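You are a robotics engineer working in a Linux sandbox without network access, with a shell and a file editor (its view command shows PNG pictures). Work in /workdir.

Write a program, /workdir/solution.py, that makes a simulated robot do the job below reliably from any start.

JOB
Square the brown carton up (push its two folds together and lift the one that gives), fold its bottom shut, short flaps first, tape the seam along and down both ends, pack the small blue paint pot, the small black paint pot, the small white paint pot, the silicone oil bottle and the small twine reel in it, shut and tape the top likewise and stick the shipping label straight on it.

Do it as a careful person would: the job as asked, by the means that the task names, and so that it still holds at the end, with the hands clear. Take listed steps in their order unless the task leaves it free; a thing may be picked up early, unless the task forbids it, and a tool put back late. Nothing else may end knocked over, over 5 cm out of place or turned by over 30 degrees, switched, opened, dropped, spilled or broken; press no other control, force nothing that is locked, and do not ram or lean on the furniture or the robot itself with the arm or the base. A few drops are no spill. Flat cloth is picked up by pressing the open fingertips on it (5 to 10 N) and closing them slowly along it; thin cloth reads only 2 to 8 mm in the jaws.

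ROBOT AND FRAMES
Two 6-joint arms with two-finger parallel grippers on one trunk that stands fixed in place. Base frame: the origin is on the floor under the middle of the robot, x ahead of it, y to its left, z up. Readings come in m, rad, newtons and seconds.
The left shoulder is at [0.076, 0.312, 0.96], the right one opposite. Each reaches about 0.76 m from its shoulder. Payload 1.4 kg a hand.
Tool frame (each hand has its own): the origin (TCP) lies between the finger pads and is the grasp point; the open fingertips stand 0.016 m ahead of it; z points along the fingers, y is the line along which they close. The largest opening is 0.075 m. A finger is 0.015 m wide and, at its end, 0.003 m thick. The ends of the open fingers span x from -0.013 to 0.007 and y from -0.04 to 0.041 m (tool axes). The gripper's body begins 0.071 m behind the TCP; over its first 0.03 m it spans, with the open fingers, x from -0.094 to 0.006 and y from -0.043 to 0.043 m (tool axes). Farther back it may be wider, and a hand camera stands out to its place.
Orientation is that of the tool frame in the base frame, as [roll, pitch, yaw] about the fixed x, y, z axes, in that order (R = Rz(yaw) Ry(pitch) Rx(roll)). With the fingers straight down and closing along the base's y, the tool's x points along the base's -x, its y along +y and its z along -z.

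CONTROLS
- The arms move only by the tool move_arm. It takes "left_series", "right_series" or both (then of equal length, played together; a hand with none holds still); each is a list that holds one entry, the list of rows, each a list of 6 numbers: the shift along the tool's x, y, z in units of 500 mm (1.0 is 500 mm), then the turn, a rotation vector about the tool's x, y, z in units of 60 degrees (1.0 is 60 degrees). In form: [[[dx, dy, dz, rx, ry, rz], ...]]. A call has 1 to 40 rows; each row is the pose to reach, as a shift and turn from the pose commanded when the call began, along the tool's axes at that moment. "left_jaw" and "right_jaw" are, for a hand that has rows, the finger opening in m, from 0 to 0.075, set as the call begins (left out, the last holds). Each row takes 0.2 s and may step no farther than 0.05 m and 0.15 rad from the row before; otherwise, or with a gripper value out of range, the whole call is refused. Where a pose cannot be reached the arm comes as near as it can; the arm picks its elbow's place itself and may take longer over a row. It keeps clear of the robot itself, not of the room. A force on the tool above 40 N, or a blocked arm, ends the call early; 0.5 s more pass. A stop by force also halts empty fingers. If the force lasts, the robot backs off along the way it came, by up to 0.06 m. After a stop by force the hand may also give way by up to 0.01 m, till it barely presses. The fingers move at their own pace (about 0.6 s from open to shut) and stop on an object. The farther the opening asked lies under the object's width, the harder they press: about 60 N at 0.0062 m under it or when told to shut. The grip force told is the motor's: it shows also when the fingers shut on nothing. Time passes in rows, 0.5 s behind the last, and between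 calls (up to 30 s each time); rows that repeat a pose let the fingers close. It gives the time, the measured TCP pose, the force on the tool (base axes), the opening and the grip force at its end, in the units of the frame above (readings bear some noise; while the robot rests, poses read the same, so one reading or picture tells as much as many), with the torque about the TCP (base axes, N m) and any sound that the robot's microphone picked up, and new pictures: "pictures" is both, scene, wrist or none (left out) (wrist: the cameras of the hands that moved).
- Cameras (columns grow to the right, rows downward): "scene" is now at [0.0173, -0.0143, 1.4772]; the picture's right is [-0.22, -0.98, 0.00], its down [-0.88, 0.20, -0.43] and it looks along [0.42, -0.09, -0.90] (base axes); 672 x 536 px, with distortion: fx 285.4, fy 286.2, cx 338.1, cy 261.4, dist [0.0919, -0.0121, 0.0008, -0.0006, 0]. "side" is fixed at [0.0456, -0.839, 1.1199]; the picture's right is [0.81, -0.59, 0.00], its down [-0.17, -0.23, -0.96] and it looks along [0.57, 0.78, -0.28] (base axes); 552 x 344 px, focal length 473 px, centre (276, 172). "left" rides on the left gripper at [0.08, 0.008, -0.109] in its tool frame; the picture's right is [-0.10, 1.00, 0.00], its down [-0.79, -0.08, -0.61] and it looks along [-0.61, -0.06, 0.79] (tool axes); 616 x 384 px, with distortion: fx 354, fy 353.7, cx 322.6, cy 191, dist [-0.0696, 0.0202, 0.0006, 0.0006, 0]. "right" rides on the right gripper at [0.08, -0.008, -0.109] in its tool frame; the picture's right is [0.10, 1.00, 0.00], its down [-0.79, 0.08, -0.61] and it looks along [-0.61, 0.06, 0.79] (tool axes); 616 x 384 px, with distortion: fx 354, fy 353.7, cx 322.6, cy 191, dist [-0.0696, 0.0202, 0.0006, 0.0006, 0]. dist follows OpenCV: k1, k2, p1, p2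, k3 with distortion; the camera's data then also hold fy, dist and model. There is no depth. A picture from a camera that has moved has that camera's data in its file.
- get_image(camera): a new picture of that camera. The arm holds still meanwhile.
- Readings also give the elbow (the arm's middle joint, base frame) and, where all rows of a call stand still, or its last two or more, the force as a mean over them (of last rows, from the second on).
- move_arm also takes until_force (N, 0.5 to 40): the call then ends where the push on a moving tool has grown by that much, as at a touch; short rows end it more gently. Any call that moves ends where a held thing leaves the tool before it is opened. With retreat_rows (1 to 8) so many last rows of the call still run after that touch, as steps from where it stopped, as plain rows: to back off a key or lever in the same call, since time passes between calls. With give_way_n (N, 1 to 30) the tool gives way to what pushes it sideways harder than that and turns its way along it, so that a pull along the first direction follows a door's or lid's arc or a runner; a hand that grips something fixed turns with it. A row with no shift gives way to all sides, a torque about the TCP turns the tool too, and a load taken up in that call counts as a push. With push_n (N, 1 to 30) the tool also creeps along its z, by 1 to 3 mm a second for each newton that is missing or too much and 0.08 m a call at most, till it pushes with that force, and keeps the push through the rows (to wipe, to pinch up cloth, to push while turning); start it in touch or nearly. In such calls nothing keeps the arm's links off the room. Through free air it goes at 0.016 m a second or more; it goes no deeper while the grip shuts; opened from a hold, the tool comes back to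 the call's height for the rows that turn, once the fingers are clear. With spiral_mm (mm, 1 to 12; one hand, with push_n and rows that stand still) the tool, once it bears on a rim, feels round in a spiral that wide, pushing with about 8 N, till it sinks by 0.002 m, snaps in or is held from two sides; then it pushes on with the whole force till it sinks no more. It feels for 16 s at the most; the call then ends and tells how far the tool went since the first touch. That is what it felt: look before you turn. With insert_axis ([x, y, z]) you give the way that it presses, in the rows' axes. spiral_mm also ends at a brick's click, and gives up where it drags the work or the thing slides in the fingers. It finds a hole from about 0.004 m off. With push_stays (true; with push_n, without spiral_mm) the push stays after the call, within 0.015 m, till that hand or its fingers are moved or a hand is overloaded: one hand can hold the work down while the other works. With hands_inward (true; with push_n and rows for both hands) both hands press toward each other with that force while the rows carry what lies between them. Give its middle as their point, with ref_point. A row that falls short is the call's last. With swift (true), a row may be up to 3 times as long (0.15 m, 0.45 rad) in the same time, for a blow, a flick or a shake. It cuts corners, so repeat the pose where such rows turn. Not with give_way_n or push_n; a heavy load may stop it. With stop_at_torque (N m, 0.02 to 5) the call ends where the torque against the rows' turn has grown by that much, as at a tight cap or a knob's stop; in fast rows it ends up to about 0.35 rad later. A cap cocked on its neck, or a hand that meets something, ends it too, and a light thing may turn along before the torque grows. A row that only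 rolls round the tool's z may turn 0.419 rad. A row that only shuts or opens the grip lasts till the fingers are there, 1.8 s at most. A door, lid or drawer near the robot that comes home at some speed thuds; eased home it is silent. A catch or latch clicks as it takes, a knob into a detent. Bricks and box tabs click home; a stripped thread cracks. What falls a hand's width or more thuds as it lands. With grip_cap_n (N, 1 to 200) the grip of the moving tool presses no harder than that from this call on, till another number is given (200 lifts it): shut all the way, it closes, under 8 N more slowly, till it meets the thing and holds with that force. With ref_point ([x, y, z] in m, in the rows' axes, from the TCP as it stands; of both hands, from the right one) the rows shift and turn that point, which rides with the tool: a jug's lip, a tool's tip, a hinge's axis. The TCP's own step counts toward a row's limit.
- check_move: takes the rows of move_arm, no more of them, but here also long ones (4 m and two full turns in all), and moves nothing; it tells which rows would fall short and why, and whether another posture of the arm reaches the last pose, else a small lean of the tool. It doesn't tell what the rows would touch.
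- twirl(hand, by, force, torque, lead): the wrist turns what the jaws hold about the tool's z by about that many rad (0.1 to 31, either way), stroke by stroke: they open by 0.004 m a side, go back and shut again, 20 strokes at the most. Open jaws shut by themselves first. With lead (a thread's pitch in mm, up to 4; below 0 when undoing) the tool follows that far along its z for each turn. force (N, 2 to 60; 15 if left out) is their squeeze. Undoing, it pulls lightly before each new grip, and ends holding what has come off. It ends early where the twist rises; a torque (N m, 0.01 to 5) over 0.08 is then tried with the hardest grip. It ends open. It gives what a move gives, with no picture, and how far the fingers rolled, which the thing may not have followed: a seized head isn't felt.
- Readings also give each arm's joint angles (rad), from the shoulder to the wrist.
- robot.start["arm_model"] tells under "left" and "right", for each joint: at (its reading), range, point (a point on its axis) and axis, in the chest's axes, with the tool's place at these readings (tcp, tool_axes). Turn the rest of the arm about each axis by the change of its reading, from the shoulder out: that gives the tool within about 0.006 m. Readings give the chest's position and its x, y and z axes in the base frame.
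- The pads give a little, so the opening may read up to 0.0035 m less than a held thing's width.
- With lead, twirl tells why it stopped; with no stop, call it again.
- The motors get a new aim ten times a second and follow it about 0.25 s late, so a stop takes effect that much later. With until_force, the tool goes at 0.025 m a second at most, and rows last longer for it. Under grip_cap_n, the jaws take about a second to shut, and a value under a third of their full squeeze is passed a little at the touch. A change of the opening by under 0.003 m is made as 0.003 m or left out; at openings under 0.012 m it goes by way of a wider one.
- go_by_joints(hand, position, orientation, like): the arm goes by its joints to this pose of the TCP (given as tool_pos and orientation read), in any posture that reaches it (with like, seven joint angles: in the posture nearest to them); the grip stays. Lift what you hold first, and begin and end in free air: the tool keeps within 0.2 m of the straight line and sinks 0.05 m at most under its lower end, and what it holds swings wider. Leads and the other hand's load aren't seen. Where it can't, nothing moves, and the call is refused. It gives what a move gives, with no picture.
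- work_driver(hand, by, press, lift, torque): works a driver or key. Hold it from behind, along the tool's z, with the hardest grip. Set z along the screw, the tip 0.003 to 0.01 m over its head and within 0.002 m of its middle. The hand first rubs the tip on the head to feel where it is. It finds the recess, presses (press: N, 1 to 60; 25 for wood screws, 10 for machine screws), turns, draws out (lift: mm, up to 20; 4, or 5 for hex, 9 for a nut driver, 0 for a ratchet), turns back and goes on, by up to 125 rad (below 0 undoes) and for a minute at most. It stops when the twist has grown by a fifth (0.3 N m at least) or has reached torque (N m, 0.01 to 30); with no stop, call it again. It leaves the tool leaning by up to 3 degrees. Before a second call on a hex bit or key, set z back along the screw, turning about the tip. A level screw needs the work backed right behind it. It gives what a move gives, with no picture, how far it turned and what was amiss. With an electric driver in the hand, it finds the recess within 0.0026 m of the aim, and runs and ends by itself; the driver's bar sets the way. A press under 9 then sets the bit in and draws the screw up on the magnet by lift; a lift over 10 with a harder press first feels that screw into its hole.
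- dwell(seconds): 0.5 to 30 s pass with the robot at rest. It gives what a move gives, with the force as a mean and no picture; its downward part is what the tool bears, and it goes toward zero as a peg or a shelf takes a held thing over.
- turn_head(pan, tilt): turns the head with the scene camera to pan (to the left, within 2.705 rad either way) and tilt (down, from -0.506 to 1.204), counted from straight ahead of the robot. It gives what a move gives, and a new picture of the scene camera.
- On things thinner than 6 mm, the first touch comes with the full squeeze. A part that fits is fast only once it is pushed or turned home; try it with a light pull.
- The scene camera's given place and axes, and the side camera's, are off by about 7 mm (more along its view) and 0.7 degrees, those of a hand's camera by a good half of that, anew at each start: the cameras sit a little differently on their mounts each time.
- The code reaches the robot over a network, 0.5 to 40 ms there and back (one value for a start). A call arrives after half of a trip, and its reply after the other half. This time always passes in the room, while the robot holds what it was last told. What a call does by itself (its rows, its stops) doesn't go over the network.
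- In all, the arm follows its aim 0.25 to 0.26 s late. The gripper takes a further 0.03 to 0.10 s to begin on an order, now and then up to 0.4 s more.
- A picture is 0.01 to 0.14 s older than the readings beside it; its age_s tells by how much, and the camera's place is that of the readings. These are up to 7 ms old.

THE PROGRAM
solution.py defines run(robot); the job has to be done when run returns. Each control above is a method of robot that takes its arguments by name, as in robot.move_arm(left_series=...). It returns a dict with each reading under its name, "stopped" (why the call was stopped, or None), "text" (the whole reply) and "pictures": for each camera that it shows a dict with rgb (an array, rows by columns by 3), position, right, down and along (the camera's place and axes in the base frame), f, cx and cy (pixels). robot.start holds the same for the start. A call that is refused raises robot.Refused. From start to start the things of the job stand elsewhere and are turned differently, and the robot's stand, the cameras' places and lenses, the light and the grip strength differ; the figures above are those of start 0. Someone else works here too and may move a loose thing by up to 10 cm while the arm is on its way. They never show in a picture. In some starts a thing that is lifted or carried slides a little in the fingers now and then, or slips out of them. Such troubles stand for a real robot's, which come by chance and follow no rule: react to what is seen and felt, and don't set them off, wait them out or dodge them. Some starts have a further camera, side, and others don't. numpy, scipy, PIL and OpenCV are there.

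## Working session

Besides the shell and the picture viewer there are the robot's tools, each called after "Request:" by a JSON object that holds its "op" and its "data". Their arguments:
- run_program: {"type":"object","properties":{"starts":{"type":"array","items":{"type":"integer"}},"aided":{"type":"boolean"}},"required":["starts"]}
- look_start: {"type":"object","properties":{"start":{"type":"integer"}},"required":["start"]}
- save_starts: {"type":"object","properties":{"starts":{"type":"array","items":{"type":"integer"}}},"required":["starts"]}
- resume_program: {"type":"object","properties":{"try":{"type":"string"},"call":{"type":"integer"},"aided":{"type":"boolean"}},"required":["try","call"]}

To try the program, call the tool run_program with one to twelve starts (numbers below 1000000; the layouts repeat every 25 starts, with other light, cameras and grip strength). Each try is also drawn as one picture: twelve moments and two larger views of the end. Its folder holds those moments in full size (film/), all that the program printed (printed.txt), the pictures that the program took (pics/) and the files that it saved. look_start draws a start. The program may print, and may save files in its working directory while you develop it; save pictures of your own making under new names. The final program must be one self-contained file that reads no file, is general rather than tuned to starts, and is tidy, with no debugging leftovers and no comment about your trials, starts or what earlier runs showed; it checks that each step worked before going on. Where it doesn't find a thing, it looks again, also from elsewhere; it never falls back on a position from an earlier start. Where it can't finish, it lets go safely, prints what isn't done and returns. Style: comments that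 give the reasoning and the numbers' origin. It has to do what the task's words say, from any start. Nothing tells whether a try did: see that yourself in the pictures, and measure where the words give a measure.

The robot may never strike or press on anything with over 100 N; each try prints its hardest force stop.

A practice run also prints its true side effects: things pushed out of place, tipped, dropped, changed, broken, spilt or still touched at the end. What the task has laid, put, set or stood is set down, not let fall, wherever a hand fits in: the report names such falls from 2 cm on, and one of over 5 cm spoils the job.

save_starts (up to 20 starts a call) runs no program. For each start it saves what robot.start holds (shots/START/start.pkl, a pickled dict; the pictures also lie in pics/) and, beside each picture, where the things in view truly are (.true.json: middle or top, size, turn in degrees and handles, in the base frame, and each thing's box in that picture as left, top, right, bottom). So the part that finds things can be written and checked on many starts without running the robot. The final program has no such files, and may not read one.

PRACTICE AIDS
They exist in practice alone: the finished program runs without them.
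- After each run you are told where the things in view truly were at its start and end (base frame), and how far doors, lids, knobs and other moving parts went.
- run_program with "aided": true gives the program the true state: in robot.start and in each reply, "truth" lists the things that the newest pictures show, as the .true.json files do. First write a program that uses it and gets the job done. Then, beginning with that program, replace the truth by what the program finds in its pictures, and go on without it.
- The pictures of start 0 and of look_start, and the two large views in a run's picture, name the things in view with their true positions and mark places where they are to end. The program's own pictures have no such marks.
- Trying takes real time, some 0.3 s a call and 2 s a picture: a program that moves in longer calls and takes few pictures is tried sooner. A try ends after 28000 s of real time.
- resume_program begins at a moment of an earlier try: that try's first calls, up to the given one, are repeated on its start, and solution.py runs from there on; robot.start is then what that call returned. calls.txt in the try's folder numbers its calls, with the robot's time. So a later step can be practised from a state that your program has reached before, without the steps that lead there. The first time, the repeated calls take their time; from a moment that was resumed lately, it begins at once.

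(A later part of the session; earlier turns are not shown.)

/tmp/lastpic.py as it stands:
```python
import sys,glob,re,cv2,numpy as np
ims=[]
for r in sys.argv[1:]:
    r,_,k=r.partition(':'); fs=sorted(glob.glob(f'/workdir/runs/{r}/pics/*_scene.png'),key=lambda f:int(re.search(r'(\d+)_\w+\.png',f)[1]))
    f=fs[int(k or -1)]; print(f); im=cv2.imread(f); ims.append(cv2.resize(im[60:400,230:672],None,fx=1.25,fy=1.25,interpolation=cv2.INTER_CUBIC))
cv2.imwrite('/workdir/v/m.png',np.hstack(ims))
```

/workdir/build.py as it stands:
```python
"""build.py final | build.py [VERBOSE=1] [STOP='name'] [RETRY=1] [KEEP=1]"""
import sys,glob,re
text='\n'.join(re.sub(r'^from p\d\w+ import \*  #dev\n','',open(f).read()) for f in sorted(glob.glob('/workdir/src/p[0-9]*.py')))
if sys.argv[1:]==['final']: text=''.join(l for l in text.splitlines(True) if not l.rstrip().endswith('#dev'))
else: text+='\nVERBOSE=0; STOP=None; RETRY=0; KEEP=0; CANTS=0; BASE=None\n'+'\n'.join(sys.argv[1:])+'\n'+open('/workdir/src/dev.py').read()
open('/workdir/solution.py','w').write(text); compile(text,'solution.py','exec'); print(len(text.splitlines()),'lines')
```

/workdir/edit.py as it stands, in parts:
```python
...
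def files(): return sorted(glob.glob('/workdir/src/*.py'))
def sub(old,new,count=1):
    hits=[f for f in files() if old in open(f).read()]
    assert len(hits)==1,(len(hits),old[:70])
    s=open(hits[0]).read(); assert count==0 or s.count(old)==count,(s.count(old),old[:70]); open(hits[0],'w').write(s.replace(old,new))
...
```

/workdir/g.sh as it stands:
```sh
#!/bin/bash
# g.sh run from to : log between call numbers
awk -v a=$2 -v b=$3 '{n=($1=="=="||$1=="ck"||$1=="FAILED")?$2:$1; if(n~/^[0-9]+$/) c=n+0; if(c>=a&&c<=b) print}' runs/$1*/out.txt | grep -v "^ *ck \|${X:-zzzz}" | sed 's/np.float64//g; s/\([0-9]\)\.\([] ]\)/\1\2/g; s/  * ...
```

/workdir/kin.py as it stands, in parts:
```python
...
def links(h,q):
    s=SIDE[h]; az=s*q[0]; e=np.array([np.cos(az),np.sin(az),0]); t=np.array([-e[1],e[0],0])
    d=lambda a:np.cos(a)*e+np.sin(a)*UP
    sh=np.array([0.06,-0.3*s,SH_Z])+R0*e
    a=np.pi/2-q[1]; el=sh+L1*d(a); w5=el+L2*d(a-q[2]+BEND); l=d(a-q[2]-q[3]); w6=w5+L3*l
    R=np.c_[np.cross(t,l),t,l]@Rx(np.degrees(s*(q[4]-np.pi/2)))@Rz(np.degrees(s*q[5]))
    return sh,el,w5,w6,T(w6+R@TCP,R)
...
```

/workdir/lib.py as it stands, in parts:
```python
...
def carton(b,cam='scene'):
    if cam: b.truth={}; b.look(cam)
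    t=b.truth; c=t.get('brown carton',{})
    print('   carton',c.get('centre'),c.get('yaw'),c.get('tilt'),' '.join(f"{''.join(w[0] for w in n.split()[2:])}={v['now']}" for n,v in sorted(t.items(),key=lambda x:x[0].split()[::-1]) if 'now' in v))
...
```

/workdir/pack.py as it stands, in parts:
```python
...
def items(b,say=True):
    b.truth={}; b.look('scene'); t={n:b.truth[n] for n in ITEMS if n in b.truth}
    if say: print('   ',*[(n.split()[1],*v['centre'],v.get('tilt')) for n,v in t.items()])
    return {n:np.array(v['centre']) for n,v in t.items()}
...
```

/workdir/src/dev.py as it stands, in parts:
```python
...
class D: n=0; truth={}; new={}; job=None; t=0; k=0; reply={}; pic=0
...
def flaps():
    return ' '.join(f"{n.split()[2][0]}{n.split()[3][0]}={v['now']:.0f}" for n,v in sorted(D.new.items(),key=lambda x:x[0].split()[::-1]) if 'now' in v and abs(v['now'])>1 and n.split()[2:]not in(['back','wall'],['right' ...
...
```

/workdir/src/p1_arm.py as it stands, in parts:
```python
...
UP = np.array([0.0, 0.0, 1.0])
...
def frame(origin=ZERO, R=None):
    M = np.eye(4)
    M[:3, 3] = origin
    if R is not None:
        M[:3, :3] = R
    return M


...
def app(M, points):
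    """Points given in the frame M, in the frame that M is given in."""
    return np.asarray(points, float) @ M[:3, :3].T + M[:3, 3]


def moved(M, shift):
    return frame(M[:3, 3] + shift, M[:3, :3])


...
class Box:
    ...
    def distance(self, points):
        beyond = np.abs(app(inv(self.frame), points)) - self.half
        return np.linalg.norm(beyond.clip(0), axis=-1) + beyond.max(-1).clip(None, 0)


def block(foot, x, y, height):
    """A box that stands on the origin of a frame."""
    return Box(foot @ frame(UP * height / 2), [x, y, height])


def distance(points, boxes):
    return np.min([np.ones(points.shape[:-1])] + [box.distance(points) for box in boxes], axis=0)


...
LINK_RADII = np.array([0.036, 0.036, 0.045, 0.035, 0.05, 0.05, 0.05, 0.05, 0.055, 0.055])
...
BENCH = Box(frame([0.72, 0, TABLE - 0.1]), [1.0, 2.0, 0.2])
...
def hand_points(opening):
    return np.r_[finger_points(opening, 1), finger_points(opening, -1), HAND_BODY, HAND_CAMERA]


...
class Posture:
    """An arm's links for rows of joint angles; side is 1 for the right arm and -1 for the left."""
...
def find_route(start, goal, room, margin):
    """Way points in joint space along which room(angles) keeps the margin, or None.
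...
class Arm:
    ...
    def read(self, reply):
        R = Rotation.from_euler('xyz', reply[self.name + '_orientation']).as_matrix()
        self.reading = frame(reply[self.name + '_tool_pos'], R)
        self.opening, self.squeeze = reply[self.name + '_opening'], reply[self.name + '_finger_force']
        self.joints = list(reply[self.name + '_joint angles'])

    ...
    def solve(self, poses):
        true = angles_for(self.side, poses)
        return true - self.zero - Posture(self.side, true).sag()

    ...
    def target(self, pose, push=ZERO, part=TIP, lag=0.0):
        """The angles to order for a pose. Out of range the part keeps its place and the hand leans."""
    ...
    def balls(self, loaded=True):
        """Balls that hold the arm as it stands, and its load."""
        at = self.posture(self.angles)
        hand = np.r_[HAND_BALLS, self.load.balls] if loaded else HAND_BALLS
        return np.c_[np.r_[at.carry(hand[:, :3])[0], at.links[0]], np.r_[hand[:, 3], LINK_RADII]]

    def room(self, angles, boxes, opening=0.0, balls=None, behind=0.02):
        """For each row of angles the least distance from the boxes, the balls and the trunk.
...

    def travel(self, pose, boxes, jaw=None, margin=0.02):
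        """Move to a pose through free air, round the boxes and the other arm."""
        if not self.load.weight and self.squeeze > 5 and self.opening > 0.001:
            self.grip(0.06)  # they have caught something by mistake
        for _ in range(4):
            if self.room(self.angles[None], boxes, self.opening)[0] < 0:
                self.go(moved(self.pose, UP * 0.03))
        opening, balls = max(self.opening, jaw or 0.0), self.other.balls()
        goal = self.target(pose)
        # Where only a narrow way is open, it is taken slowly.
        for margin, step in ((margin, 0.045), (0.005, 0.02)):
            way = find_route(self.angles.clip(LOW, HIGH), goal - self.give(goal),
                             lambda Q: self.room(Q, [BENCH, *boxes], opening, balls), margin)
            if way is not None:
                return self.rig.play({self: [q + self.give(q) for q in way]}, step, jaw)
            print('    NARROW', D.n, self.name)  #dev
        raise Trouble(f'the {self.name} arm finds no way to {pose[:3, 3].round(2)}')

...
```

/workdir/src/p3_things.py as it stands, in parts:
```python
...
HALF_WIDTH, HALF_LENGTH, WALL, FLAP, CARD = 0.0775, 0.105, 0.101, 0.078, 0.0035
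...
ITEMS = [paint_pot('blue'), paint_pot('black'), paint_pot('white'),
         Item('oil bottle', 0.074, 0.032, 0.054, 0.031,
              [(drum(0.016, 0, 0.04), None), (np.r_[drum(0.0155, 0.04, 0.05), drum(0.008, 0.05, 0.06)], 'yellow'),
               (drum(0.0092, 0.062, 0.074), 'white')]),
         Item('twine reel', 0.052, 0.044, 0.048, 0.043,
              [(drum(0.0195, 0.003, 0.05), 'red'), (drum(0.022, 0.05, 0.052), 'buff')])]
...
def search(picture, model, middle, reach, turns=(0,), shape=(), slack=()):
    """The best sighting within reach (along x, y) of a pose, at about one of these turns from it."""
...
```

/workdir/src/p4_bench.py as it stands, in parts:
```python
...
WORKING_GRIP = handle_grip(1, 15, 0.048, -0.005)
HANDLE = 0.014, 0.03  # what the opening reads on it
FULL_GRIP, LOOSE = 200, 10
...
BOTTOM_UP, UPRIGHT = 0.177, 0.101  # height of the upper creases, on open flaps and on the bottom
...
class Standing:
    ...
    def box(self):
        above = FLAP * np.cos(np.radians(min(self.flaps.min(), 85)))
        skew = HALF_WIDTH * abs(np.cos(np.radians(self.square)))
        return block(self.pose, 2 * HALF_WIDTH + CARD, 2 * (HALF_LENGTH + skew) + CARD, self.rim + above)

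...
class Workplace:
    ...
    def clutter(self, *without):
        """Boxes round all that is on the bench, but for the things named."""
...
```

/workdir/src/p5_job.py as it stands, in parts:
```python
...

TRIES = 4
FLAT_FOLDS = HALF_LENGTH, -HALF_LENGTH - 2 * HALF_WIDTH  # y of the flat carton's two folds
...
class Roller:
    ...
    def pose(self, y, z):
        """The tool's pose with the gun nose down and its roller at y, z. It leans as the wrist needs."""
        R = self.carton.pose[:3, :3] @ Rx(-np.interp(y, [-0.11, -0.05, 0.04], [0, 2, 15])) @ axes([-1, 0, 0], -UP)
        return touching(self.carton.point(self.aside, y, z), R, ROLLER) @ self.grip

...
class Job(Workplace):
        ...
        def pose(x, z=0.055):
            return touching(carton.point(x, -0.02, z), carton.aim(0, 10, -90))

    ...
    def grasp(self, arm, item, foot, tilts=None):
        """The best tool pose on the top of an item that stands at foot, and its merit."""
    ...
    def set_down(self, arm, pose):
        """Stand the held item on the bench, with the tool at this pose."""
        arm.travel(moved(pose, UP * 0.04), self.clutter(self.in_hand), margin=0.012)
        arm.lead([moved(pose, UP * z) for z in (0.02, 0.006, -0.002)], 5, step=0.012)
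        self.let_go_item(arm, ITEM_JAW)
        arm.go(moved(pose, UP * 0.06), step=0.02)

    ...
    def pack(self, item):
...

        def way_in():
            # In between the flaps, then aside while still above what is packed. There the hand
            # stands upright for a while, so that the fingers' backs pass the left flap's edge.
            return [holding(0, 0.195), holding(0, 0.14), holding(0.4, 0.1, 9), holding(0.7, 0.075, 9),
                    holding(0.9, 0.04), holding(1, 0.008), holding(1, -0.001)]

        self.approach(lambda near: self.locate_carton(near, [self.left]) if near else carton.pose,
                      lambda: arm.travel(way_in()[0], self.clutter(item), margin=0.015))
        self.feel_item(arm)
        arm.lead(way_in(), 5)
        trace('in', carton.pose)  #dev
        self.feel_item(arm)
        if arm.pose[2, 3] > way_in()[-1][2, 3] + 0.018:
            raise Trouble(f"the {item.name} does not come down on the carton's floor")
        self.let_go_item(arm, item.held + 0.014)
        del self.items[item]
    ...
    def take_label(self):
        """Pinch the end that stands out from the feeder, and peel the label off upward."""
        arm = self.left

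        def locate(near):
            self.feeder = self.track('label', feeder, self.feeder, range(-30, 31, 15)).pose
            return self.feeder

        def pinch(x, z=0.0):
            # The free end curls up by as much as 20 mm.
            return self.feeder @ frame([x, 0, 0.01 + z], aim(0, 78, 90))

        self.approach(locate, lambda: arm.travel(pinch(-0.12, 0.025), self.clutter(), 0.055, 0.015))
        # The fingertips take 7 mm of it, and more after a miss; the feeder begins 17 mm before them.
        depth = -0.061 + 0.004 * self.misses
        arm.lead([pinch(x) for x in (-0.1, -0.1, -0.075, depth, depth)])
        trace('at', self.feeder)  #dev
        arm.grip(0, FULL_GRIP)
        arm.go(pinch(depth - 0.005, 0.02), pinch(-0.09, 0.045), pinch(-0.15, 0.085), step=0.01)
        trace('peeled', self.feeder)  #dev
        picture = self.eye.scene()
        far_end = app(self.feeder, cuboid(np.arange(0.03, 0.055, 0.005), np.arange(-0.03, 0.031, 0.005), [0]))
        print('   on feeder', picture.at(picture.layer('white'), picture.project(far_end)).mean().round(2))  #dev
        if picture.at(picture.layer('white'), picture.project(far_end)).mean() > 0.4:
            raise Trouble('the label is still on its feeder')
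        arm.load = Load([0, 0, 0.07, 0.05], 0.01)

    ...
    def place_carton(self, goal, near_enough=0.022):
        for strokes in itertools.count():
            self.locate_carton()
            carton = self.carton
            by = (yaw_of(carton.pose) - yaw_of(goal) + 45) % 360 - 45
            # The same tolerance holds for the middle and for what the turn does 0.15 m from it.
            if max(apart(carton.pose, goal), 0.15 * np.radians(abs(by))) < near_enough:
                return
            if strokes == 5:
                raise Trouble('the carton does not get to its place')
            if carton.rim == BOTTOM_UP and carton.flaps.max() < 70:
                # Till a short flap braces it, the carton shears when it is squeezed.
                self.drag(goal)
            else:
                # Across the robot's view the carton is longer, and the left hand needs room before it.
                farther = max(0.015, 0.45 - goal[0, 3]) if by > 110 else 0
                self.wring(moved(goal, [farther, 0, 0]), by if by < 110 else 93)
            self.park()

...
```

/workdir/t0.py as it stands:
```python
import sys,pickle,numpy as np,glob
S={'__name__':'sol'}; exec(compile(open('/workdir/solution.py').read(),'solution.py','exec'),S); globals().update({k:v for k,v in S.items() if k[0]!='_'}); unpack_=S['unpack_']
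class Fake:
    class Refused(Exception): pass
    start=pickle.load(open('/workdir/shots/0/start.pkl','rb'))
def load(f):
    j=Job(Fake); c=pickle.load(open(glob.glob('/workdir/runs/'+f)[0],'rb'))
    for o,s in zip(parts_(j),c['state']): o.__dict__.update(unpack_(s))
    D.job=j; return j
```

```bash
cd /workdir; grep -v "^(\|droop\|lost" runs/137_start121/out.txt | sed 's/np.float64//g; s/  */ /g' | cut -c1-190 | head -70; python /tmp/lastpic.py 137_start121:1 137_start121:3 137_start121:5 137_start121:-1
```

```text
resumed /workdir/runs/136_start121/ck0266.pkl
== 268 t476 (1s) tape the first half of the bottom seam
 271 see tape gun [ 0.335 -0.89 ] 56 0.99 0.82 1.5 e [-26. -10. 0.] -1 
 271 see tape gun [ 0.335 -0.89 ] 56 0.99 0.82 1.5 e [-26. -10. 0.] -1 
 carry 0 -35 [ 0.98 -0.21] [ 0.22 -0.77] 10 [0.2 0.1]
 272 see tape gun [ 0.335 -0.89 ] 56 0.99 0.83 1.6 e [-26. -10. 0.] -1 
 274 UNSURE tape gun [ 0.333 -0.889] 56 0.94 0.65 8.2 e [-28. -9. 0.] -1 
 275 see tape gun [ 0.332 -0.889] 55 0.99 0.70 4.0 e [-29. -9. 0.] -2 
Could not tape the first half of the bottom seam: the fingers missed the gun's handle.
FAILED 281 ['tape_half:2152', 'move_gun:1734', 'carry_gun:1675', 'take_gun:1427']
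 287 UNSURE carton [ 0.433 -0.204] -10 [86. 50. 97. 42. 95.] 0.19 0.55 4.1 e 
 287 see carton [ 0.484 -0.206] 1 [88. 52. 97. 41. 95.] 0.94 0.89 1.0 e 
 flaps [54. 97. 54. 95.] bb=53 fb=53 lb=96 rb=97 ft=1
 292 see tape gun [ 0.336 -0.889] 55 0.98 0.81 1.7 e 
 carry 0 -35 [ 0.98 -0.21] [ 0.22 -0.77] 10 [0.22 0.1 ]
 293 see tape gun [ 0.336 -0.89 ] 55 0.99 0.81 1.7 e 
 295 UNSURE tape gun [ 0.336 -0.89 ] 56 0.89 0.67 8.2 e [-28. -10. 0.] -1 
 296 UNSURE tape gun [ 0.335 -0.889] 54 0.98 0.69 4.1 e [-29. -9. 0.] -3 
 298 see tape gun [ 0.338 -0.89 ] 56 0.99 0.82 1.6 e 
Could not tape the first half of the bottom seam: the fingers missed the gun's handle.
FAILED 305 ['tape_half:2152', 'move_gun:1734', 'carry_gun:1675', 'take_gun:1427']
 311 see carton [ 0.486 -0.206] 0 [89. 56. 97. 53. 95.] 0.92 0.90 0.9 e 
 flaps [54. 97. 53. 95.] bb=53 fb=53 lb=96 rb=97 ft=1
 316 see tape gun [ 0.341 -0.891] 56 0.99 0.82 1.7 e 
 carry 0 -35 [ 0.98 -0.21] [ 0.22 -0.77] 10 [0.16 0.1 ]
 317 see tape gun [ 0.342 -0.891] 57 0.99 0.82 1.7 e 
 319 UNSURE tape gun [ 0.342 -0.891] 57 0.90 0.64 8.3 e [-27. -9. 0.] -1 
 320 UNSURE tape gun [ 0.34 -0.89] 56 0.99 0.71 4.1 e [-29. -8. 0.] -2 
 322 see tape gun [ 0.343 -0.892] 57 0.99 0.82 1.7 e 
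Could not tape the first half of the bottom seam: the fingers missed the gun's handle.
FAILED 329 ['tape_half:2152', 'move_gun:1734', 'carry_gun:1675', 'take_gun:1427']
 335 see carton [ 0.486 -0.206] 0 [89. 56. 97. 52. 95.] 0.93 0.90 0.9 e 
 flaps [56. 97. 52. 95.] bb=53 fb=53 lb=96 rb=97 ft=1
 340 see tape gun [ 0.341 -0.894] 56 0.99 0.82 1.7 e 
 carry 0 -35 [-1. 0.] [ 0.22 -0.77] 10 [0.09 0.11]
 341 see tape gun [ 0.342 -0.894] 56 0.99 0.82 1.6 e 
 343 see tape gun [ 0.342 -0.887] 55 0.83 0.37 1.0 e [-26. -3. 0.] -2 
 360 see tape gun [ 0.216 -0.771] 9 1.00 0.78 1.7 e [-24. -7. 0.] -2 
 ck 360
 361 see carton [ 0.486 -0.206] 0 [90. 57. 97. 51. 95.] 0.94 0.90 0.8 e 
 362 see carton [ 0.486 -0.206] 0 [90. 58. 97. 51. 95.] 0.94 0.90 0.8 e 
 365 see carton [ 0.486 -0.206] 0 [90. 58. 97. 51. 95.] 0.92 0.89 0.8 e [-10. -12.] bb=53 fb=53 lb=96 rb=97 lw=88
 369 wrung l [ 19. 114. 139.] o0 F[2. 5. 0.] r [ 18. -111. 153.] o0 F[ 3. -8. 0.] bb=53 fb=53 lb=96 rb=97 lw=88 c[ 0.395 -0.211 0.87 ] t90
 373 see carton [ 0.463 -0.22 ] 4 [89. 57. 97. 51. 95.] 0.99 0.91 0.7 e 
 bar lean (20, 55) [0.288 0.153]
 374 see carton [ 0.464 -0.22 ] 4 [89. 57. 97. 52. 95.] 0.99 0.91 0.7 e 
 376 see carton [ 0.463 -0.219] 3 [89. 57. 97. 52. 95.] 1.00 0.82 0.8 e [-11. -13.] bb=53 fb=53 lb=96 rb=97 ft=1 lw=88
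 384 bar r [ 66. -54. 189.] o0 F[ 1. -1. 5.] bb=73 fb=72 lb=96 rb=97 lw=88 c[ 0.402 -0.214 0.869] t90
 386 see carton [ 0.468 -0.219] 5 [89. 78. 97. 78. 95.] 1.00 0.64 1.0 e [-12. -11.] bb=74 fb=73 lb=96 rb=97 lw=88
 395 held 39 l [ 1. 68. 188.] o44 F[-1. 2. 8.] r [ 55. -56. 179.] o0 F[ 2. -1. 1.] bb=90 fb=90 lb=96 rb=97 lw=88 c[ 0.401 -0.214 0.869] t90
 398 see carton [ 0.468 -0.22 ] 5 [89. 90. 90. 90. 90.] 1.00 0.78 0.9 e [-12. -12.] bb=90 fb=90 lb=96 rb=97 ft=2 lw=88
 399 see tape gun [ 0.216 -0.771] 9 1.00 0.77 1.7 e 
 401 see tape gun [ 0.214 -0.771] 10 0.88 0.86 0.3 e [-26. -7. 0.] -1 
 heard 411 thud
 DEV 411 right 167mm 54deg [ 0.29 -0.34 0.31 -0.4 -0.05 -0.55] 25 STOP
Could not tape the first half of the bottom seam: a move ended early: stopped in row 18 (right hand): the held thing left the tool; the commanded pose is now the measured one.
FAILED 411 ['tape_half:2160', 'travel:461', 'play:515']
GAVE UP
/workdir/runs/137_start121/pics/364_scene.png
/workdir/runs/137_start121/pics/366_scene.png
/workdir/runs/137_start121/pics/381_scene.png
/workdir/runs/137_start121/pics/504_scene.png
```

```bash
cd /workdir && ls runs/136_start116/pics | grep png | sort -n | tail -75 | head -45 | tr '\n' ' '; sed -n '609,626p' runs/136_start116/calls.txt | tr '\n' ';'; ls runs/136_start116/film; cp v/m.png v/m0.png
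```

```text
374_scene.png 375_right.png 417_scene.png 419_right.png 421_scene.png 422_scene.png 423_scene.png 427_scene.png 434_scene.png 435_scene.png 439_scene.png 446_scene.png 447_scene.png 448_scene.png 449_scene.png 460_scene.png 470_scene.png 471_scene.png 473_scene.png 485_scene.png 486_scene.png 488_right.png 499_scene.png 500_right.png 541_scene.png 543_right.png 545_scene.png 546_scene.png 547_scene.png 550_scene.png 566_scene.png 568_right.png 570_scene.png 572_scene.png 587_scene.png 588_scene.png 589_scene.png 590_scene.png 591_scene.png 592_scene.png 593_scene.png 595_right.png 597_scene.png 598_scene.png 599_scene.png 609 979.7 s move_arm;610 979.7 s get_image;611 979.9 s get_image;612 980.2 s get_image;613 989.0 s move_arm;614 990.7 s move_arm;615 990.7 s get_image;616 991.7 s move_arm;617 992.4 s move_arm;618 993.3 s move_arm;619 994.2 s move_arm;620 995.0 s move_arm;621 998.1 s move_arm;622 999.4 s move_arm;623 1003.9 s move_arm;624 1003.9 s get_image;625 1007.5 s move_arm;626 1007.6 s get_image;00_0s.png
01_386s.png
02_604s.png
03_779s.png
04_892s.png
05_912s.png
06_962s.png
07_1027s.png
08_1065s.png
09_1101s.png
10_1142s.png
11_1184s.png
```

View /workdir/v/m.png

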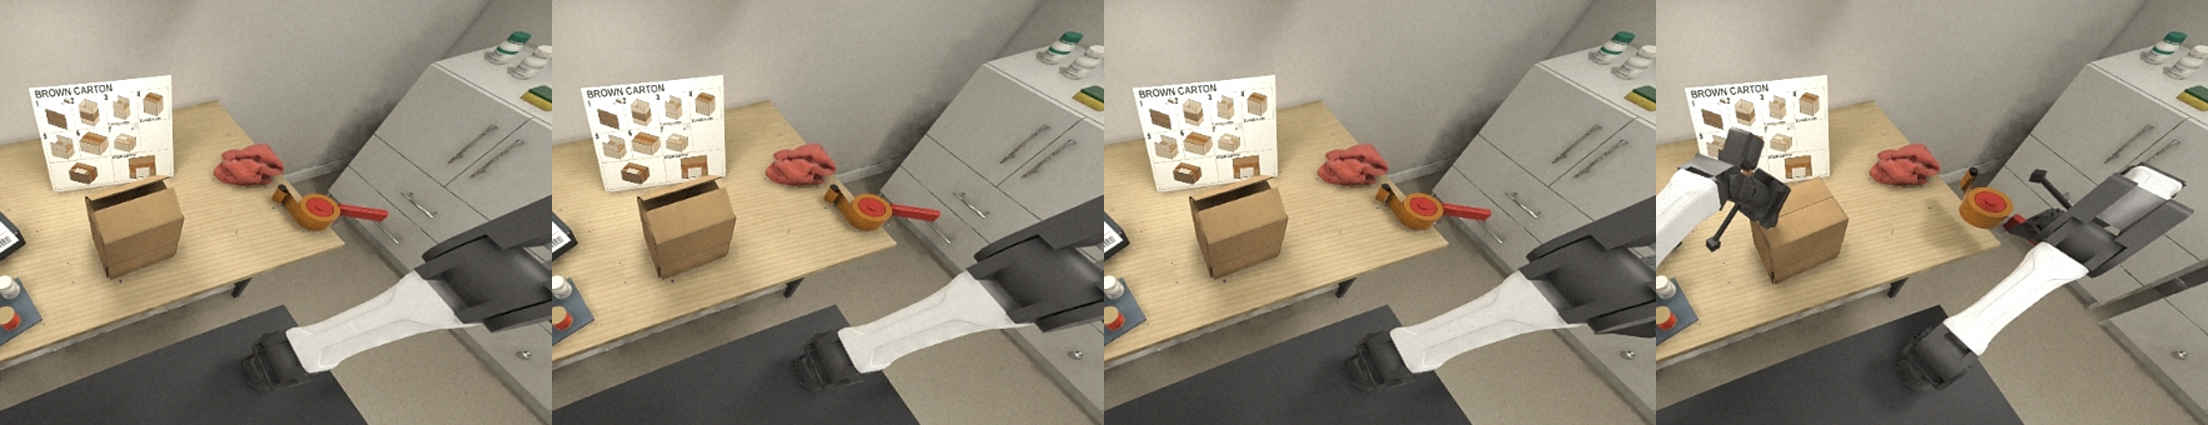

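```bash
cd /workdir && python - <<'E'
import cv2,numpy as np
R='runs/136_start116/pics/'
a=cv2.imread(R+'566_scene.png')[:384,:560]; b=cv2.imread(R+'568_right.png'); c=cv2.imread(R+'570_scene.png')[:384,:560]
cv2.imwrite('v/m.png',np.hstack([a,b,c]))
E
cat > /tmp/k1.py <<'E'
exec(open('t0.py').read())
j=load('136_start116/ck0609.pkl'); arm=j.right; item=ITEMS[1]
print(j.items[item][:3,3], j.carton.pose[:3,3], j.carton.flaps)
g,m=j.grasp(arm,item,j.items[item]); print(m,arm.chosen)
for tag,p in (('hover',moved(g@frame([0.02,0,0]),UP*0.05)),('grasp',g),('lift',moved(g,UP*0.05))):
    q=arm.solve(p); P=Posture(1,q+arm.zero); print(tag,q.round(2),arm.room(q,[j.carton.box()],0.07)); print((j.carton.box().distance(P.links[0])-LINK_RADII).round(3)); print(P.links[0].round(3))
E
python /tmp/k1.py
```

```text
[0.396 0.175 0.746] [ 0.427 -0.226  0.74 ] [ 1.428  0.569 -9.383 -2.204]
-0.18474943098090135 (np.float64(0.24566791195706905), np.float64(0.00793754741825822))
hover [[ 0.99  1.1   0.7   1.08  1.62 -1.85]] [0.072]
[0.253 0.294 0.259 0.293 0.175 0.172 0.186 0.215 0.194 0.171]
[[ 0.337  0.148  1.014]
 [ 0.362  0.189  1.03 ]
 [ 0.325  0.129  1.085]
 [ 0.35   0.169  1.068]
 [ 0.193 -0.085  1.085]
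 [ 0.226 -0.032  1.085]
 [ 0.259  0.022  1.085]
 [ 0.292  0.076  1.085]
 [ 0.111 -0.218  1.001]
 [ 0.151 -0.152  1.043]]
grasp [[ 1.02  1.11  0.89  0.88  1.63 -1.81]] [0.064]
[0.247 0.288 0.241 0.281 0.179 0.169 0.176 0.2   0.196 0.174]
[[ 0.318  0.155  0.961]
 [ 0.342  0.196  0.976]
 [ 0.307  0.135  1.032]
 [ 0.331  0.176  1.015]
 [ 0.185 -0.079  1.083]
 [ 0.216 -0.026  1.07 ]
 [ 0.246  0.028  1.057]
 [ 0.277  0.082  1.045]
 [ 0.108 -0.216  1.001]
 [ 0.146 -0.149  1.041]]
lift [[ 1.02  1.07  0.77  1.04  1.63 -1.81]] [0.063]
[0.259 0.301 0.264 0.299 0.187 0.182 0.195 0.221 0.198 0.179]
[[ 0.318  0.154  1.011]
 [ 0.342  0.196  1.026]
 [ 0.307  0.135  1.082]
 [ 0.331  0.176  1.065]
 [ 0.183 -0.084  1.092]
 [ 0.214 -0.029  1.09 ]
 [ 0.245  0.025  1.087]
 [ 0.276  0.08   1.084]
 [ 0.107 -0.217  1.004]
 [ 0.144 -0.152  1.047]]
```

View /workdir/v/m.png

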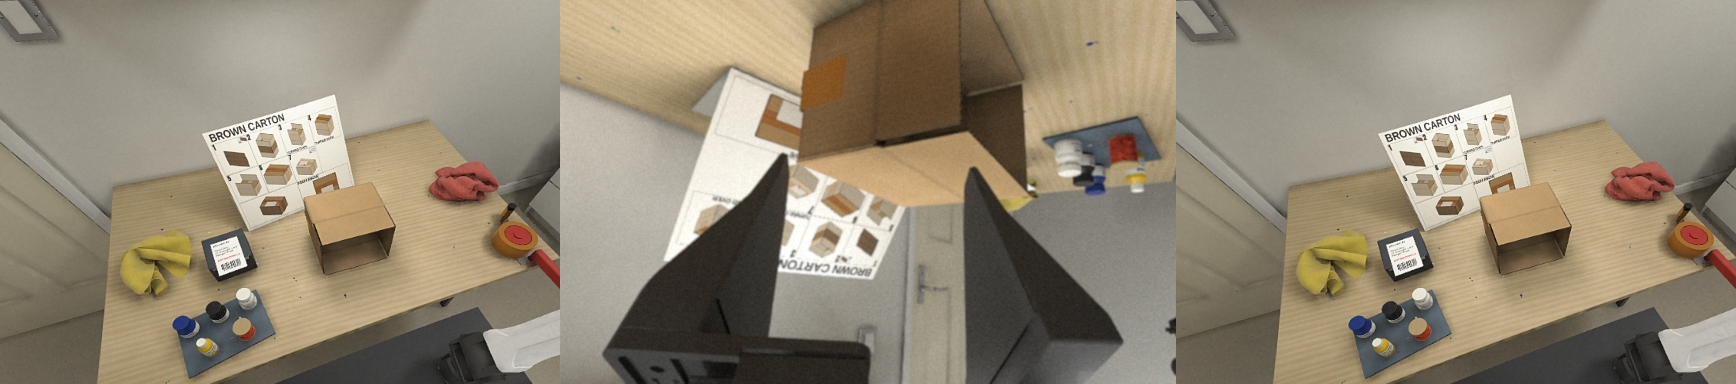

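```bash
cd /workdir && python - <<'E'
import cv2,numpy as np,glob,re
R='runs/136_start116/'
calls=[l.split() for l in open(R+'calls.txt')]
n=[int(c[0]) for c in calls if c[-1] in('get_image','turn_head')]
fs=sorted(glob.glob(R+'pics/*.png'),key=lambda f:int(re.search(r'(\d+)_\w+\.png',f)[1]))
print(len(n),len(fs)); print(list(zip(n[::-1],[f.split('/')[-1][:-4] for f in fs[::-1]]))[:32])
m=dict(zip(n[::-1],fs[::-1]))
ims=[cv2.imread(m[k])[:384,:600] for k in (612,615,624)]
cv2.imwrite('v/m.png',np.hstack(ims))
E
```

```text
154 158
[(709, '740_scene'), (708, '739_scene'), (706, '737_right'), (704, '735_scene'), (703, '734_scene'), (684, '715_scene'), (680, '711_scene'), (679, '710_scene'), (677, '708_right'), (675, '706_scene'), (674, '705_scene'), (660, '690_scene'), (659, '689_scene'), (657, '687_right'), (655, '685_scene'), (654, '684_scene'), (638, '668_scene'), (637, '667_scene'), (626, '656_scene'), (624, '654_scene'), (615, '645_right'), (612, '642_scene'), (611, '641_scene'), (610, '640_scene'), (599, '629_scene'), (590, '620_right'), (588, '618_scene'), (573, '603_left'), (571, '601_scene'), (570, '600_scene'), (569, '599_scene'), (568, '598_scene')]
```

View /workdir/v/m.png

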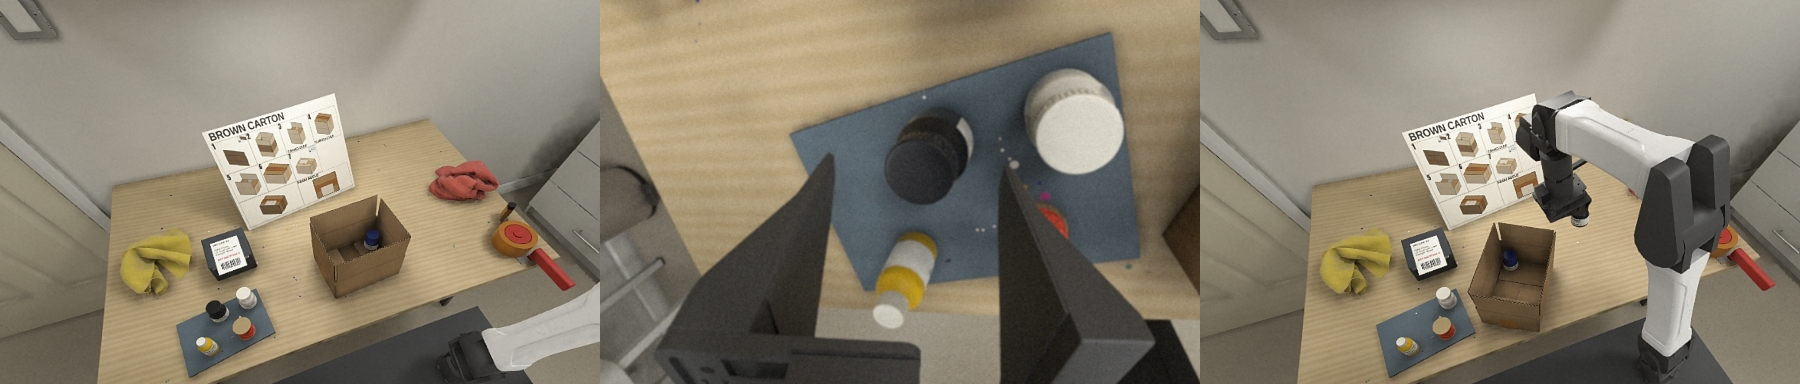

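```bash
cd /workdir && cat > /tmp/k1.py <<'E'
exec(open('t0.py').read())
import time
j=load('136_start116/ck0609.pkl'); arm=j.right; item=ITEMS[1]
g,m=j.grasp(arm,item,j.items[item]); pose=moved(g@frame([0.02,0,0]),UP*0.05)
goal=arm.target(pose); balls=j.left.balls(); boxes=j.clutter()
room=lambda Q: arm.room(Q,[BENCH,*boxes],0.07,balls)
for margin in (0.015,0.04):
  for k in range(6):
    t=time.time(); way=find_route(arm.angles,goal,room,margin); t=time.time()-t
    if way is None: print(margin,None,t); continue
    Q=np.concatenate([np.linspace(a,b,40) for a,b in zip([arm.angles]+way,way)]); r=arm.room(Q,[j.carton.box()],0.07); P=Posture(1,Q)
    rc=np.array([j.carton.box().distance(app(T,hand_points(0.07))).min() for T in P.tools])
    print(margin,len(way),f'{t:.2f}s len {np.linalg.norm(np.diff(P.tools[:,:3,3],axis=0),axis=1).sum():.2f} carton {rc.min():.3f} at',P.tools[rc.argmin(),:3,3],'zmin',P.tools[:,2,3].min().round(2))
E
python /tmp/k1.py; grep -n "travel(" src/p[45]*.py | grep -c .; grep -c NARROW runs/136_*/out.txt
```

```text
0.015 13 0.13s len 1.34 carton 0.010 at [ 0.572 -0.07   0.886] zmin 0.85
0.015 14 0.13s len 1.41 carton 0.014 at [ 0.588 -0.101  0.892] zmin 0.85
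0.015 14 0.13s len 1.44 carton 0.008 at [ 0.553 -0.341  0.946] zmin 0.85
0.015 15 0.13s len 1.38 carton 0.022 at [ 0.573 -0.344  0.942] zmin 0.85
0.015 15 0.13s len 1.40 carton 0.016 at [ 0.583 -0.25   0.899] zmin 0.85
0.015 12 0.13s len 1.34 carton 0.023 at [ 0.567 -0.347  0.951] zmin 0.85
0.04 16 0.30s len 1.49 carton 0.057 at [ 0.568 -0.07   0.971] zmin 0.85
0.04 11 0.28s len 1.41 carton 0.044 at [ 0.562 -0.092  0.97 ] zmin 0.85
0.04 14 0.14s len 1.40 carton 0.042 at [ 0.55  -0.385  0.971] zmin 0.85
0.04 13 0.16s len 1.38 carton 0.034 at [ 0.563 -0.085  0.947] zmin 0.85
0.04 15 0.12s len 1.41 carton 0.039 at [ 0.583 -0.176  0.951] zmin 0.85
0.04 13 0.14s len 1.38 carton 0.038 at [ 0.578 -0.146  0.952] zmin 0.85
24
runs/136_start104/out.txt:0
runs/136_start105/out.txt:0
runs/136_start106/out.txt:0
runs/136_start107/out.txt:0
runs/136_start108/out.txt:0
runs/136_start112/out.txt:0
runs/136_start113/out.txt:0
runs/136_start114/out.txt:0
runs/136_start115/out.txt:0
runs/136_start116/out.txt:0
runs/136_start121/out.txt:0
runs/136_start122/out.txt:0
```

```bash
cd /workdir && cat > /tmp/e.py <<'E'
from edit import *
import re
sub("def travel(self, pose, boxes, jaw=None, margin=0.02):","def travel(self, pose, boxes, jaw=None):")
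sub('''        # Where only a narrow way is open, it is taken slowly.
        for margin, step in ((margin, 0.045), (0.005, 0.02)):''','''        # A moving arm strays from its way by up to 20 mm. Where only a narrower way is open, it goes slowly.
        for margin, step in ((0.04, 0.045), (0.018, 0.035), (0.005, 0.02)):''')
sub("print('    NARROW', D.n, self.name)","print('    NARROW', D.n, self.name, margin)")
for f in files():
    s=open(f).read(); t=''
    for l in s.splitlines(True):
        if 'travel(' in l and 'def travel' not in l:
            l=l.replace(', margin=0.012','').replace(', margin=0.015','')
            l=re.sub(r'(self\.clutter\(\), [\w.]+), 0\.015\)',r'\1)',l)
        t+=l
    open(f,'w').write(t)
sub('''        return block(self.pose, 2 * HALF_WIDTH + CARD, 2 * (HALF_LENGTH + skew) + CARD, self.rim + above)''',
'''        out = CARD / 2 - FLAP * np.sin(np.radians(min(self.flaps.min(), 0)))
        return block(self.pose, 2 * (HALF_WIDTH + out), 2 * (HALF_LENGTH + skew + out), self.rim + above)''')
sub("HANDLE = 0.014, 0.03  # what the opening reads on it","HANDLE = 0.014, 0.036  # the opening on it: 22 mm across, 35 mm from corner to corner")
sub("TRIES = 4","TRIES = 6")
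sub("depth = -0.061 + 0.004 * self.misses","depth = -0.061 + 0.004 * min(self.misses, 3)")
sub('''            if carton.rim == BOTTOM_UP and carton.flaps.max() < 70:
                # Till a short flap braces it, the carton shears when it is squeezed.
''','''            # Till a short flap braces it, the carton shears when it is squeezed. Nearer than 0.4 m,
            # it leaves the left hand no room before the trunk.
            if carton.flaps.max() < 70 and (carton.rim == BOTTOM_UP or carton.pose[0, 3] < 0.4):
''')
E
PYTHONPATH=. python /tmp/e.py && python build.py VERBOSE=1 RETRY=1; grep -n "travel(" src/p[45]*.py | cut -c1-170; for r in 106 107 113; do echo "## $r"; grep -B12 "Could not" runs/136_start$r/out.txt | grep -v "^(\|lost\|droop" | sed 's/np.float64//g; s/  */ /g' | cut -c1-170 | head -30; done
```

```text
2761 lines
src/p4_bench.py:146:                arm.travel(PARKED[arm.name], self.clutter())
src/p4_bench.py:229:        arm.travel(arm.choose(poses, lambda pose: [pose], self.clutter())[0], self.clutter(), 0.075)
src/p4_bench.py:301:                arm.travel(arm.posture(angles).tools[0], self.clutter(), jaw=0)
src/p4_bench.py:335:            arm.travel(moved(self.gun @ grip, UP * 0.07), self.clutter(), jaw=0.06)
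src/p4_bench.py:393:        arm.travel(moved(pose, UP * 0.09), self.clutter())
src/p5_job.py:207:        arm.travel(way_down(*down)[0], self.clutter())
src/p5_job.py:249:                          lambda: arm.travel(fingers(self.lying, 0.05, self.square), self.clutter(), jaw=0.075))
src/p5_job.py:283:            left.travel(at_left(0.011, 0.045), self.clutter(), 0)
src/p5_job.py:285:            right.travel(at_wall(0, 0.172, 0.045), self.clutter(), 0.008)
src/p5_job.py:372:        self.approach(self.locate_lying, lambda: arm.travel(way_in(tilt, slant)[0], self.clutter(), 0.06))
src/p5_job.py:395:        self.approach(self.locate_carton, lambda: arm.travel(moved(pose_of(), UP * 0.035), self.clutter(), jaw))
src/p5_job.py:434:        self.approach(self.locate_carton, lambda: arm.travel(poses(way)[0], self.clutter(), 0.07))
src/p5_job.py:546:        left.travel(moved(way[0], UP * 0.035), self.clutter(), 0)
src/p5_job.py:620:                      lambda: arm.travel(moved(poses()[0], UP * 0.035), self.clutter(), opening))
src/p5_job.py:655:        right.travel(roller.pose(-0.16, 0.01), self.clutter())
src/p5_job.py:721:            arm.travel(moved(pose() @ frame([0.02, 0, 0]), UP * 0.05), self.clutter(), ITEM_JAW)
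src/p5_job.py:752:        arm.travel(moved(pose, UP * 0.04), self.clutter(self.in_hand))
src/p5_job.py:801:                      lambda: arm.travel(way_in()[0], self.clutter(item)))
src/p5_job.py:827:        self.approach(locate, lambda: arm.travel(pinch(-0.12, 0.025), self.clutter(), 0.055))
src/p5_job.py:860:                      lambda: left.travel(laying(0.04, 0.11), self.clutter()))
src/p5_job.py:864:        right.travel(dabbing(-0.035, 0.04), self.clutter(), 0.035)
src/p5_job.py:915:            left.travel(hands(*start(), 0.035)[0], self.clutter(), 0)
src/p5_job.py:916:            right.travel(hands(*start(), 0.028, 0.05)[1], self.clutter(), 0)
src/p5_job.py:1017:                arm.travel(poses(arm, leans[arm], 0.035)[0], self.clutter(), 0)
## 106
 523 see blue paint pot [0.429 0.251] 0 1.00 0.88 1.3 e [-6. -7.] 0 
 523 see black paint pot [0.427 0.174] 0 1.00 0.86 1.4 e [-6. -6.] 0 
 523 see white paint pot [0.429 0.097] -1 1.00 0.87 1.4 e [-2. -5.] 0 
 523 see oil bottle [0.354 0.223] 0 0.94 0.70 1.3 e [-0. -4.] 0 
 523 see twine reel [0.35 0.132] 0 1.00 0.85 0.8 e [-2. -5.] 0 
 relay [0.333 0.045 0.74 ] 222 [15] [(-0.02), (0.0)]
 525 see blue paint pot [0.429 0.251] 0 1.00 0.88 1.3 e [-6. -7.] 0 
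 527 see blue paint pot [0.437 0.256] 0 0.88 0.94 0.8 e [ 2. -2.] 0 
 grasp left [0.883 0.018]
 533 grip l [ 7. -0. 43.] o36 F[-0. -1. 1.]
 DEV 535 left 154mm 18deg [ 0.33 0.08 0.1 -0.1 -0.09 0.08] 12 STOP
Could not pack the blue paint pot: a move ended early: stopped in row 7 (left hand): the held thing left the tool; the commanded pose is now the measured one.
--
 546 UNSURE blue paint pot [0.439 0.252] 0 0.05 0.14 8.7 e [18. 27.] 0 
 546 see blue paint pot [0.416 0.219] 0 1.00 0.91 1.3 e [-5. -6.] 0 
 546 see black paint pot [0.429 0.166] 0 0.97 0.86 1.4 e [-5. -6.] 0 
 546 see white paint pot [0.429 0.097] 0 1.00 0.87 1.4 e [-2. -5.] 0 
 546 see oil bottle [0.354 0.223] 0 0.97 0.70 1.3 e [-0. -4.] 0 
 546 see twine reel [0.35 0.132] 0 1.00 0.85 0.8 e [-2. -5.] 0 
 relay [0.333 0.045 0.74 ] 222 [15] [(-0.02), (0.0)]
 548 see blue paint pot [0.416 0.219] 0 1.00 0.92 1.3 e [-5. -6.] 0 
 550 see blue paint pot [0.426 0.219] -1 0.56 0.58 1.0 e [ 5. -6.] 0 
 grasp left [ 0.801 -0.002]
 556 grip l [ 2. -6. 42.] o36 F[ 1. -1. -0.]
Could not pack the blue paint pot: a move ended early: stopped in row 4 (left hand): the held thing left the tool; the commanded pose is now the measured one.
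## 107
 274 far r [ 33. -79. 192.] o4 F[ 2. -2. 12.]
 279 left r [ 12. -71. 287.] o30 F[ 0. 0. -2.]
 281 see carton [ 0.45 -0.231] 4 [88. 47. 97. 44. 95.] 0.98 0.94 0.6 e 
== 281 t443 (382s) tape the first half of the bottom seam
 282 see tape gun [ 0.257 -0.764] -1 0.99 0.84 1.3 e [10. 3. 0.] 0 
 ck 282
 283 see carton [ 0.45 -0.231] 4 [88. 47. 97. 44. 95.] 0.97 0.94 0.6 e 
 bar lean (20, 55) [0.255 0.152]
 284 see carton [ 0.45 -0.231] 4 [88. 46. 97. 43. 95.] 0.98 0.94 0.6 e 
 286 see carton [ 0.45 -0.232] 4 [88. 46. 97. 43. 95.] 1.00 0.83 0.7 e [7. 2.] bb=41 fb=44 lb=96 rb=97 lw=88
 STOP 293 ['right'] stopped in row 1 (right hand): the arm was blocked (hand on something outside); the comman
 DEV 293 right 105mm 21deg [0. 0.04 0.04 0.27 0.03 0.03] 1 STOP
Could not tape the first half of the bottom seam: a move ended early: stopped in row 1 (right hand): the arm was blocked (hand on something outside); the commanded pose i
## 113
== 544 t882 (764s) pack the black paint pot
 ck 544
 545 see carton [ 0.43 -0.229] 4 [92. 3. 0. -9. -1.] 1.00 0.89 0.5 e 
 546 see black paint pot [0.439 0.164] 0 1.00 0.88 1.3 e [-4. -0.] 0 
 546 see white paint pot [0.453 0.088] 0 1.00 0.84 1.4 e [0. 1.] 0 
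 546 see oil bottle [0.359 0.199] 0 1.00 0.71 1.3 e [ 1. -0.] 0 
 546 see twine reel [0.37 0.109] 0 1.00 0.84 0.8 e [-0. -1.] 0 
 547 see black paint pot [0.439 0.164] 0 1.00 0.88 1.3 e [-4. -0.] 0 
 549 UNSURE black paint pot [0.44 0.161] 0 0.05 0.32 9.7 e [-3. -3.] 0 
 550 UNSURE black paint pot [0.449 0.263] 0 0.53 0.30 4.7 e [ 6. 99.] 0 
 553 see black paint pot [0.439 0.164] 0 1.00 0.89 1.3 e [-4. -0.] 0 
 grasp right [0.123 0.009]
Could not pack the black paint pot: the fingers missed the black paint pot.
--
 582 see carton [ 0.456 -0.222] 7 [92. 3. 0. -5. -1.] 0.98 0.87 0.6 e 
 583 UNSURE black paint pot [0.443 0.157] 0 0.32 0.60 5.0 e [-14. 1.] 0 
 583 see black paint pot [0.453 0.156] 0 1.00 0.88 1.4 e [-4. -0.] 0 
 583 UNSURE white paint pot [0.453 0.088] 0 0.00 -0.04 10.0 e [-31. 46.] 13 
 583 see white paint pot [0.483 0.039] 0 0.81 0.78 1.5 e [-1. -3.] 13 
 583 see oil bottle [0.359 0.199] 0 1.00 0.70 1.3 e [ 1. -0.] 0 
 583 see twine reel [0.369 0.109] 0 1.00 0.84 0.8 e [-1. -0.] 0 
 584 see black paint pot [0.453 0.156] 0 1.00 0.88 1.3 e [-4. -0.] 0 
 587 UNSURE black paint pot [0.453 0.157] 0 0.07 0.43 9.7 e [-4. 1.] 0 
 588 UNSURE black paint pot [0.434 0.157] 0 0.38 0.38 8.3 e [-23. 1.] 0 
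 591 see black paint pot [0.453 0.156] 0 1.00 0.89 1.3 e [-4. -0.] 0 
 grasp right [0.088 0.018]
Could not pack the black paint pot: the fingers missed the black paint pot.
--
 891 wrung l [ 14. 111. 74.] o0 F[-3. 5. -1.] r [ 12. -117. 82.] o0 F[-1. -6. 0.]
 895 see carton [ 0.452 -0.227] 3 [93. 40. 95. 39. 90.] 1.00 0.92 0.5 e 
```

```bash
cd /workdir && cat > /tmp/cp.py <<'E'
"""cp.py run call call ... : pictures of these calls"""
import cv2,numpy as np,glob,re,sys
R=glob.glob('/workdir/runs/'+sys.argv[1]+'*')[0]+'/'
calls=[l.split() for l in open(R+'calls.txt')]
n=[int(c[0]) for c in calls if c[-1] in('get_image','turn_head')]
fs=sorted(glob.glob(R+'pics/*.png'),key=lambda f:int(re.search(r'(\d+)_\w+\.png',f)[1]))
m=dict(zip(n[::-1],fs[::-1])); ims=[]
for k in map(int,sys.argv[2:]):
    k=min(m,key=lambda c:abs(c-k)); im=cv2.imread(m[k]); im=im[40:424,30:646] if 'scene' in m[k] else cv2.resize(im,(616,384)); im=im.copy(); cv2.putText(im,str(k),(5,20),0,0.7,(0,255,255),2); ims.append(im); print(k,m[k])
while len(ims)>3 and len(ims)%3: ims.append(0*ims[0])
cv2.imwrite('/workdir/v/m.png',np.vstack([np.hstack(ims[i:i+3]) for i in range(0,len(ims),3)]))
E
python /tmp/cp.py 136_start113 549 550 553 583 587 588; X="lost\|^(\|droop" W=160 ./g.sh 136_start113 553 640 | grep -v "see oil\|see twine"
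```

```text
549 /workdir/runs/136_start113/pics/580_right.png
550 /workdir/runs/136_start113/pics/581_scene.png
553 /workdir/runs/136_start113/pics/584_scene.png
583 /workdir/runs/136_start113/pics/614_scene.png
587 /workdir/runs/136_start113/pics/618_right.png
588 /workdir/runs/136_start113/pics/619_scene.png
 553 see black paint pot [0.439 0.164] 0 1.00 0.89 1.3 e [-4 -0] 0 
 grasp right [0.123 0.009]
Could not pack the black paint pot: the fingers missed the black paint pot.
FAILED 560 ['<lambda>:2543', 'pack:2273', 'take_item:2221']
 566 UNSURE carton [0.431 -0.227] 3 [92 3 0 -8 -1] 0.06 0.18 8.4 e 
 566 C [0.408 -0.349] -26 [92 3 0 -8 -2] 0.98 0.89 0.5 e 
 flaps [3 0 -8 0] fb=90 lb=90 bt=-5 lw=88
 571 C [0.408 -0.349] -26 [92 3 -0 -8 -1] 0.98 0.89 0.5 e 
 572 C [0.408 -0.349] -26 [92 3 -0 -8 -2] 0.98 0.89 0.5 e 
 575 C [0.408 -0.349] -26 [92 3 -0 -8 -2] 0.98 0.87 0.5 e [7 4] lb=90 rb=96 bt=-5 lw=88
 578 wrung l [-0 116 56] o0 F[2 4 -1] r [24 -110 79] o0 F[-2 -4 -0]
 582 C [0.456 -0.222] 7 [92 3 0 -5 -1] 0.98 0.87 0.6 e 
 583 UNSURE black paint pot [0.443 0.157] 0 0.32 0.60 5.0 e [-14 1] 0 
 583 see black paint pot [0.453 0.156] 0 1.00 0.88 1.4 e [-4 -0] 0 
 583 UNSURE white paint pot [0.453 0.088] 0 0.00 -0.04 10.0 e [-31 46] 13 
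 583 see white paint pot [0.483 0.039] 0 0.81 0.78 1.5 e [-1 -3] 13 
 584 see black paint pot [0.453 0.156] 0 1.00 0.88 1.3 e [-4 -0] 0 
 587 UNSURE black paint pot [0.453 0.157] 0 0.07 0.43 9.7 e [-4 1] 0 
 588 UNSURE black paint pot [0.434 0.157] 0 0.38 0.38 8.3 e [-23 1] 0 
 591 see black paint pot [0.453 0.156] 0 1.00 0.89 1.3 e [-4 -0] 0 
 grasp right [0.088 0.018]
Could not pack the black paint pot: the fingers missed the black paint pot.
FAILED 599 ['<lambda>:2543', 'pack:2273', 'take_item:2221']
 605 C [0.451 -0.227] 7 [92 4 -0 -4 -1] 0.99 0.87 0.5 e 
 flaps [4 12 -4 0] fb=90 lb=90 bt=-4 lw=88
 610 C [0.451 -0.227] 7 [93 4 11 -4 -1] 0.99 0.87 0.5 e 
 611 UNSURE black paint pot [0.454 0.152] 0 0.19 0.45 3.4 e [-19 3] 0 
 611 see black paint pot [0.47 0.149] 0 1.00 0.78 1.4 e [-3 -0] 0 
 611 see white paint pot [0.487 0.039] 0 0.82 0.77 1.6 e [3 -3] 13 
 relay [0.432 0.09 0.746] 200 [15] [(-0.02), (-0.0)]
 613 see black paint pot [0.47 0.149] 0 1.00 0.78 1.4 e [-3 -0] 0 
 615 UNSURE black paint pot [0.474 0.152] -1 0.48 0.52 2.1 e [1 3] 0 
 616 UNSURE black paint pot [0.472 0.151] 0 1.00 0.46 4.9 e [-1 2] 0 
 618 see black paint pot [0.47 0.149] 0 1.00 0.78 1.4 e [-3 -0] 0 
 grasp left [0.781 0.012]
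 625 grip l [3 0 40] o36 F[-1 0 -0]
 634 see black paint pot [0.434 0.085] 0 0.69 0.79 1.4 e [-2 1] 0 
 637 see black paint pot [0.445 0.086] 0 0.97 0.82 0.7 e [9 2] 0 
 grasp right [0.158 0.022]
```

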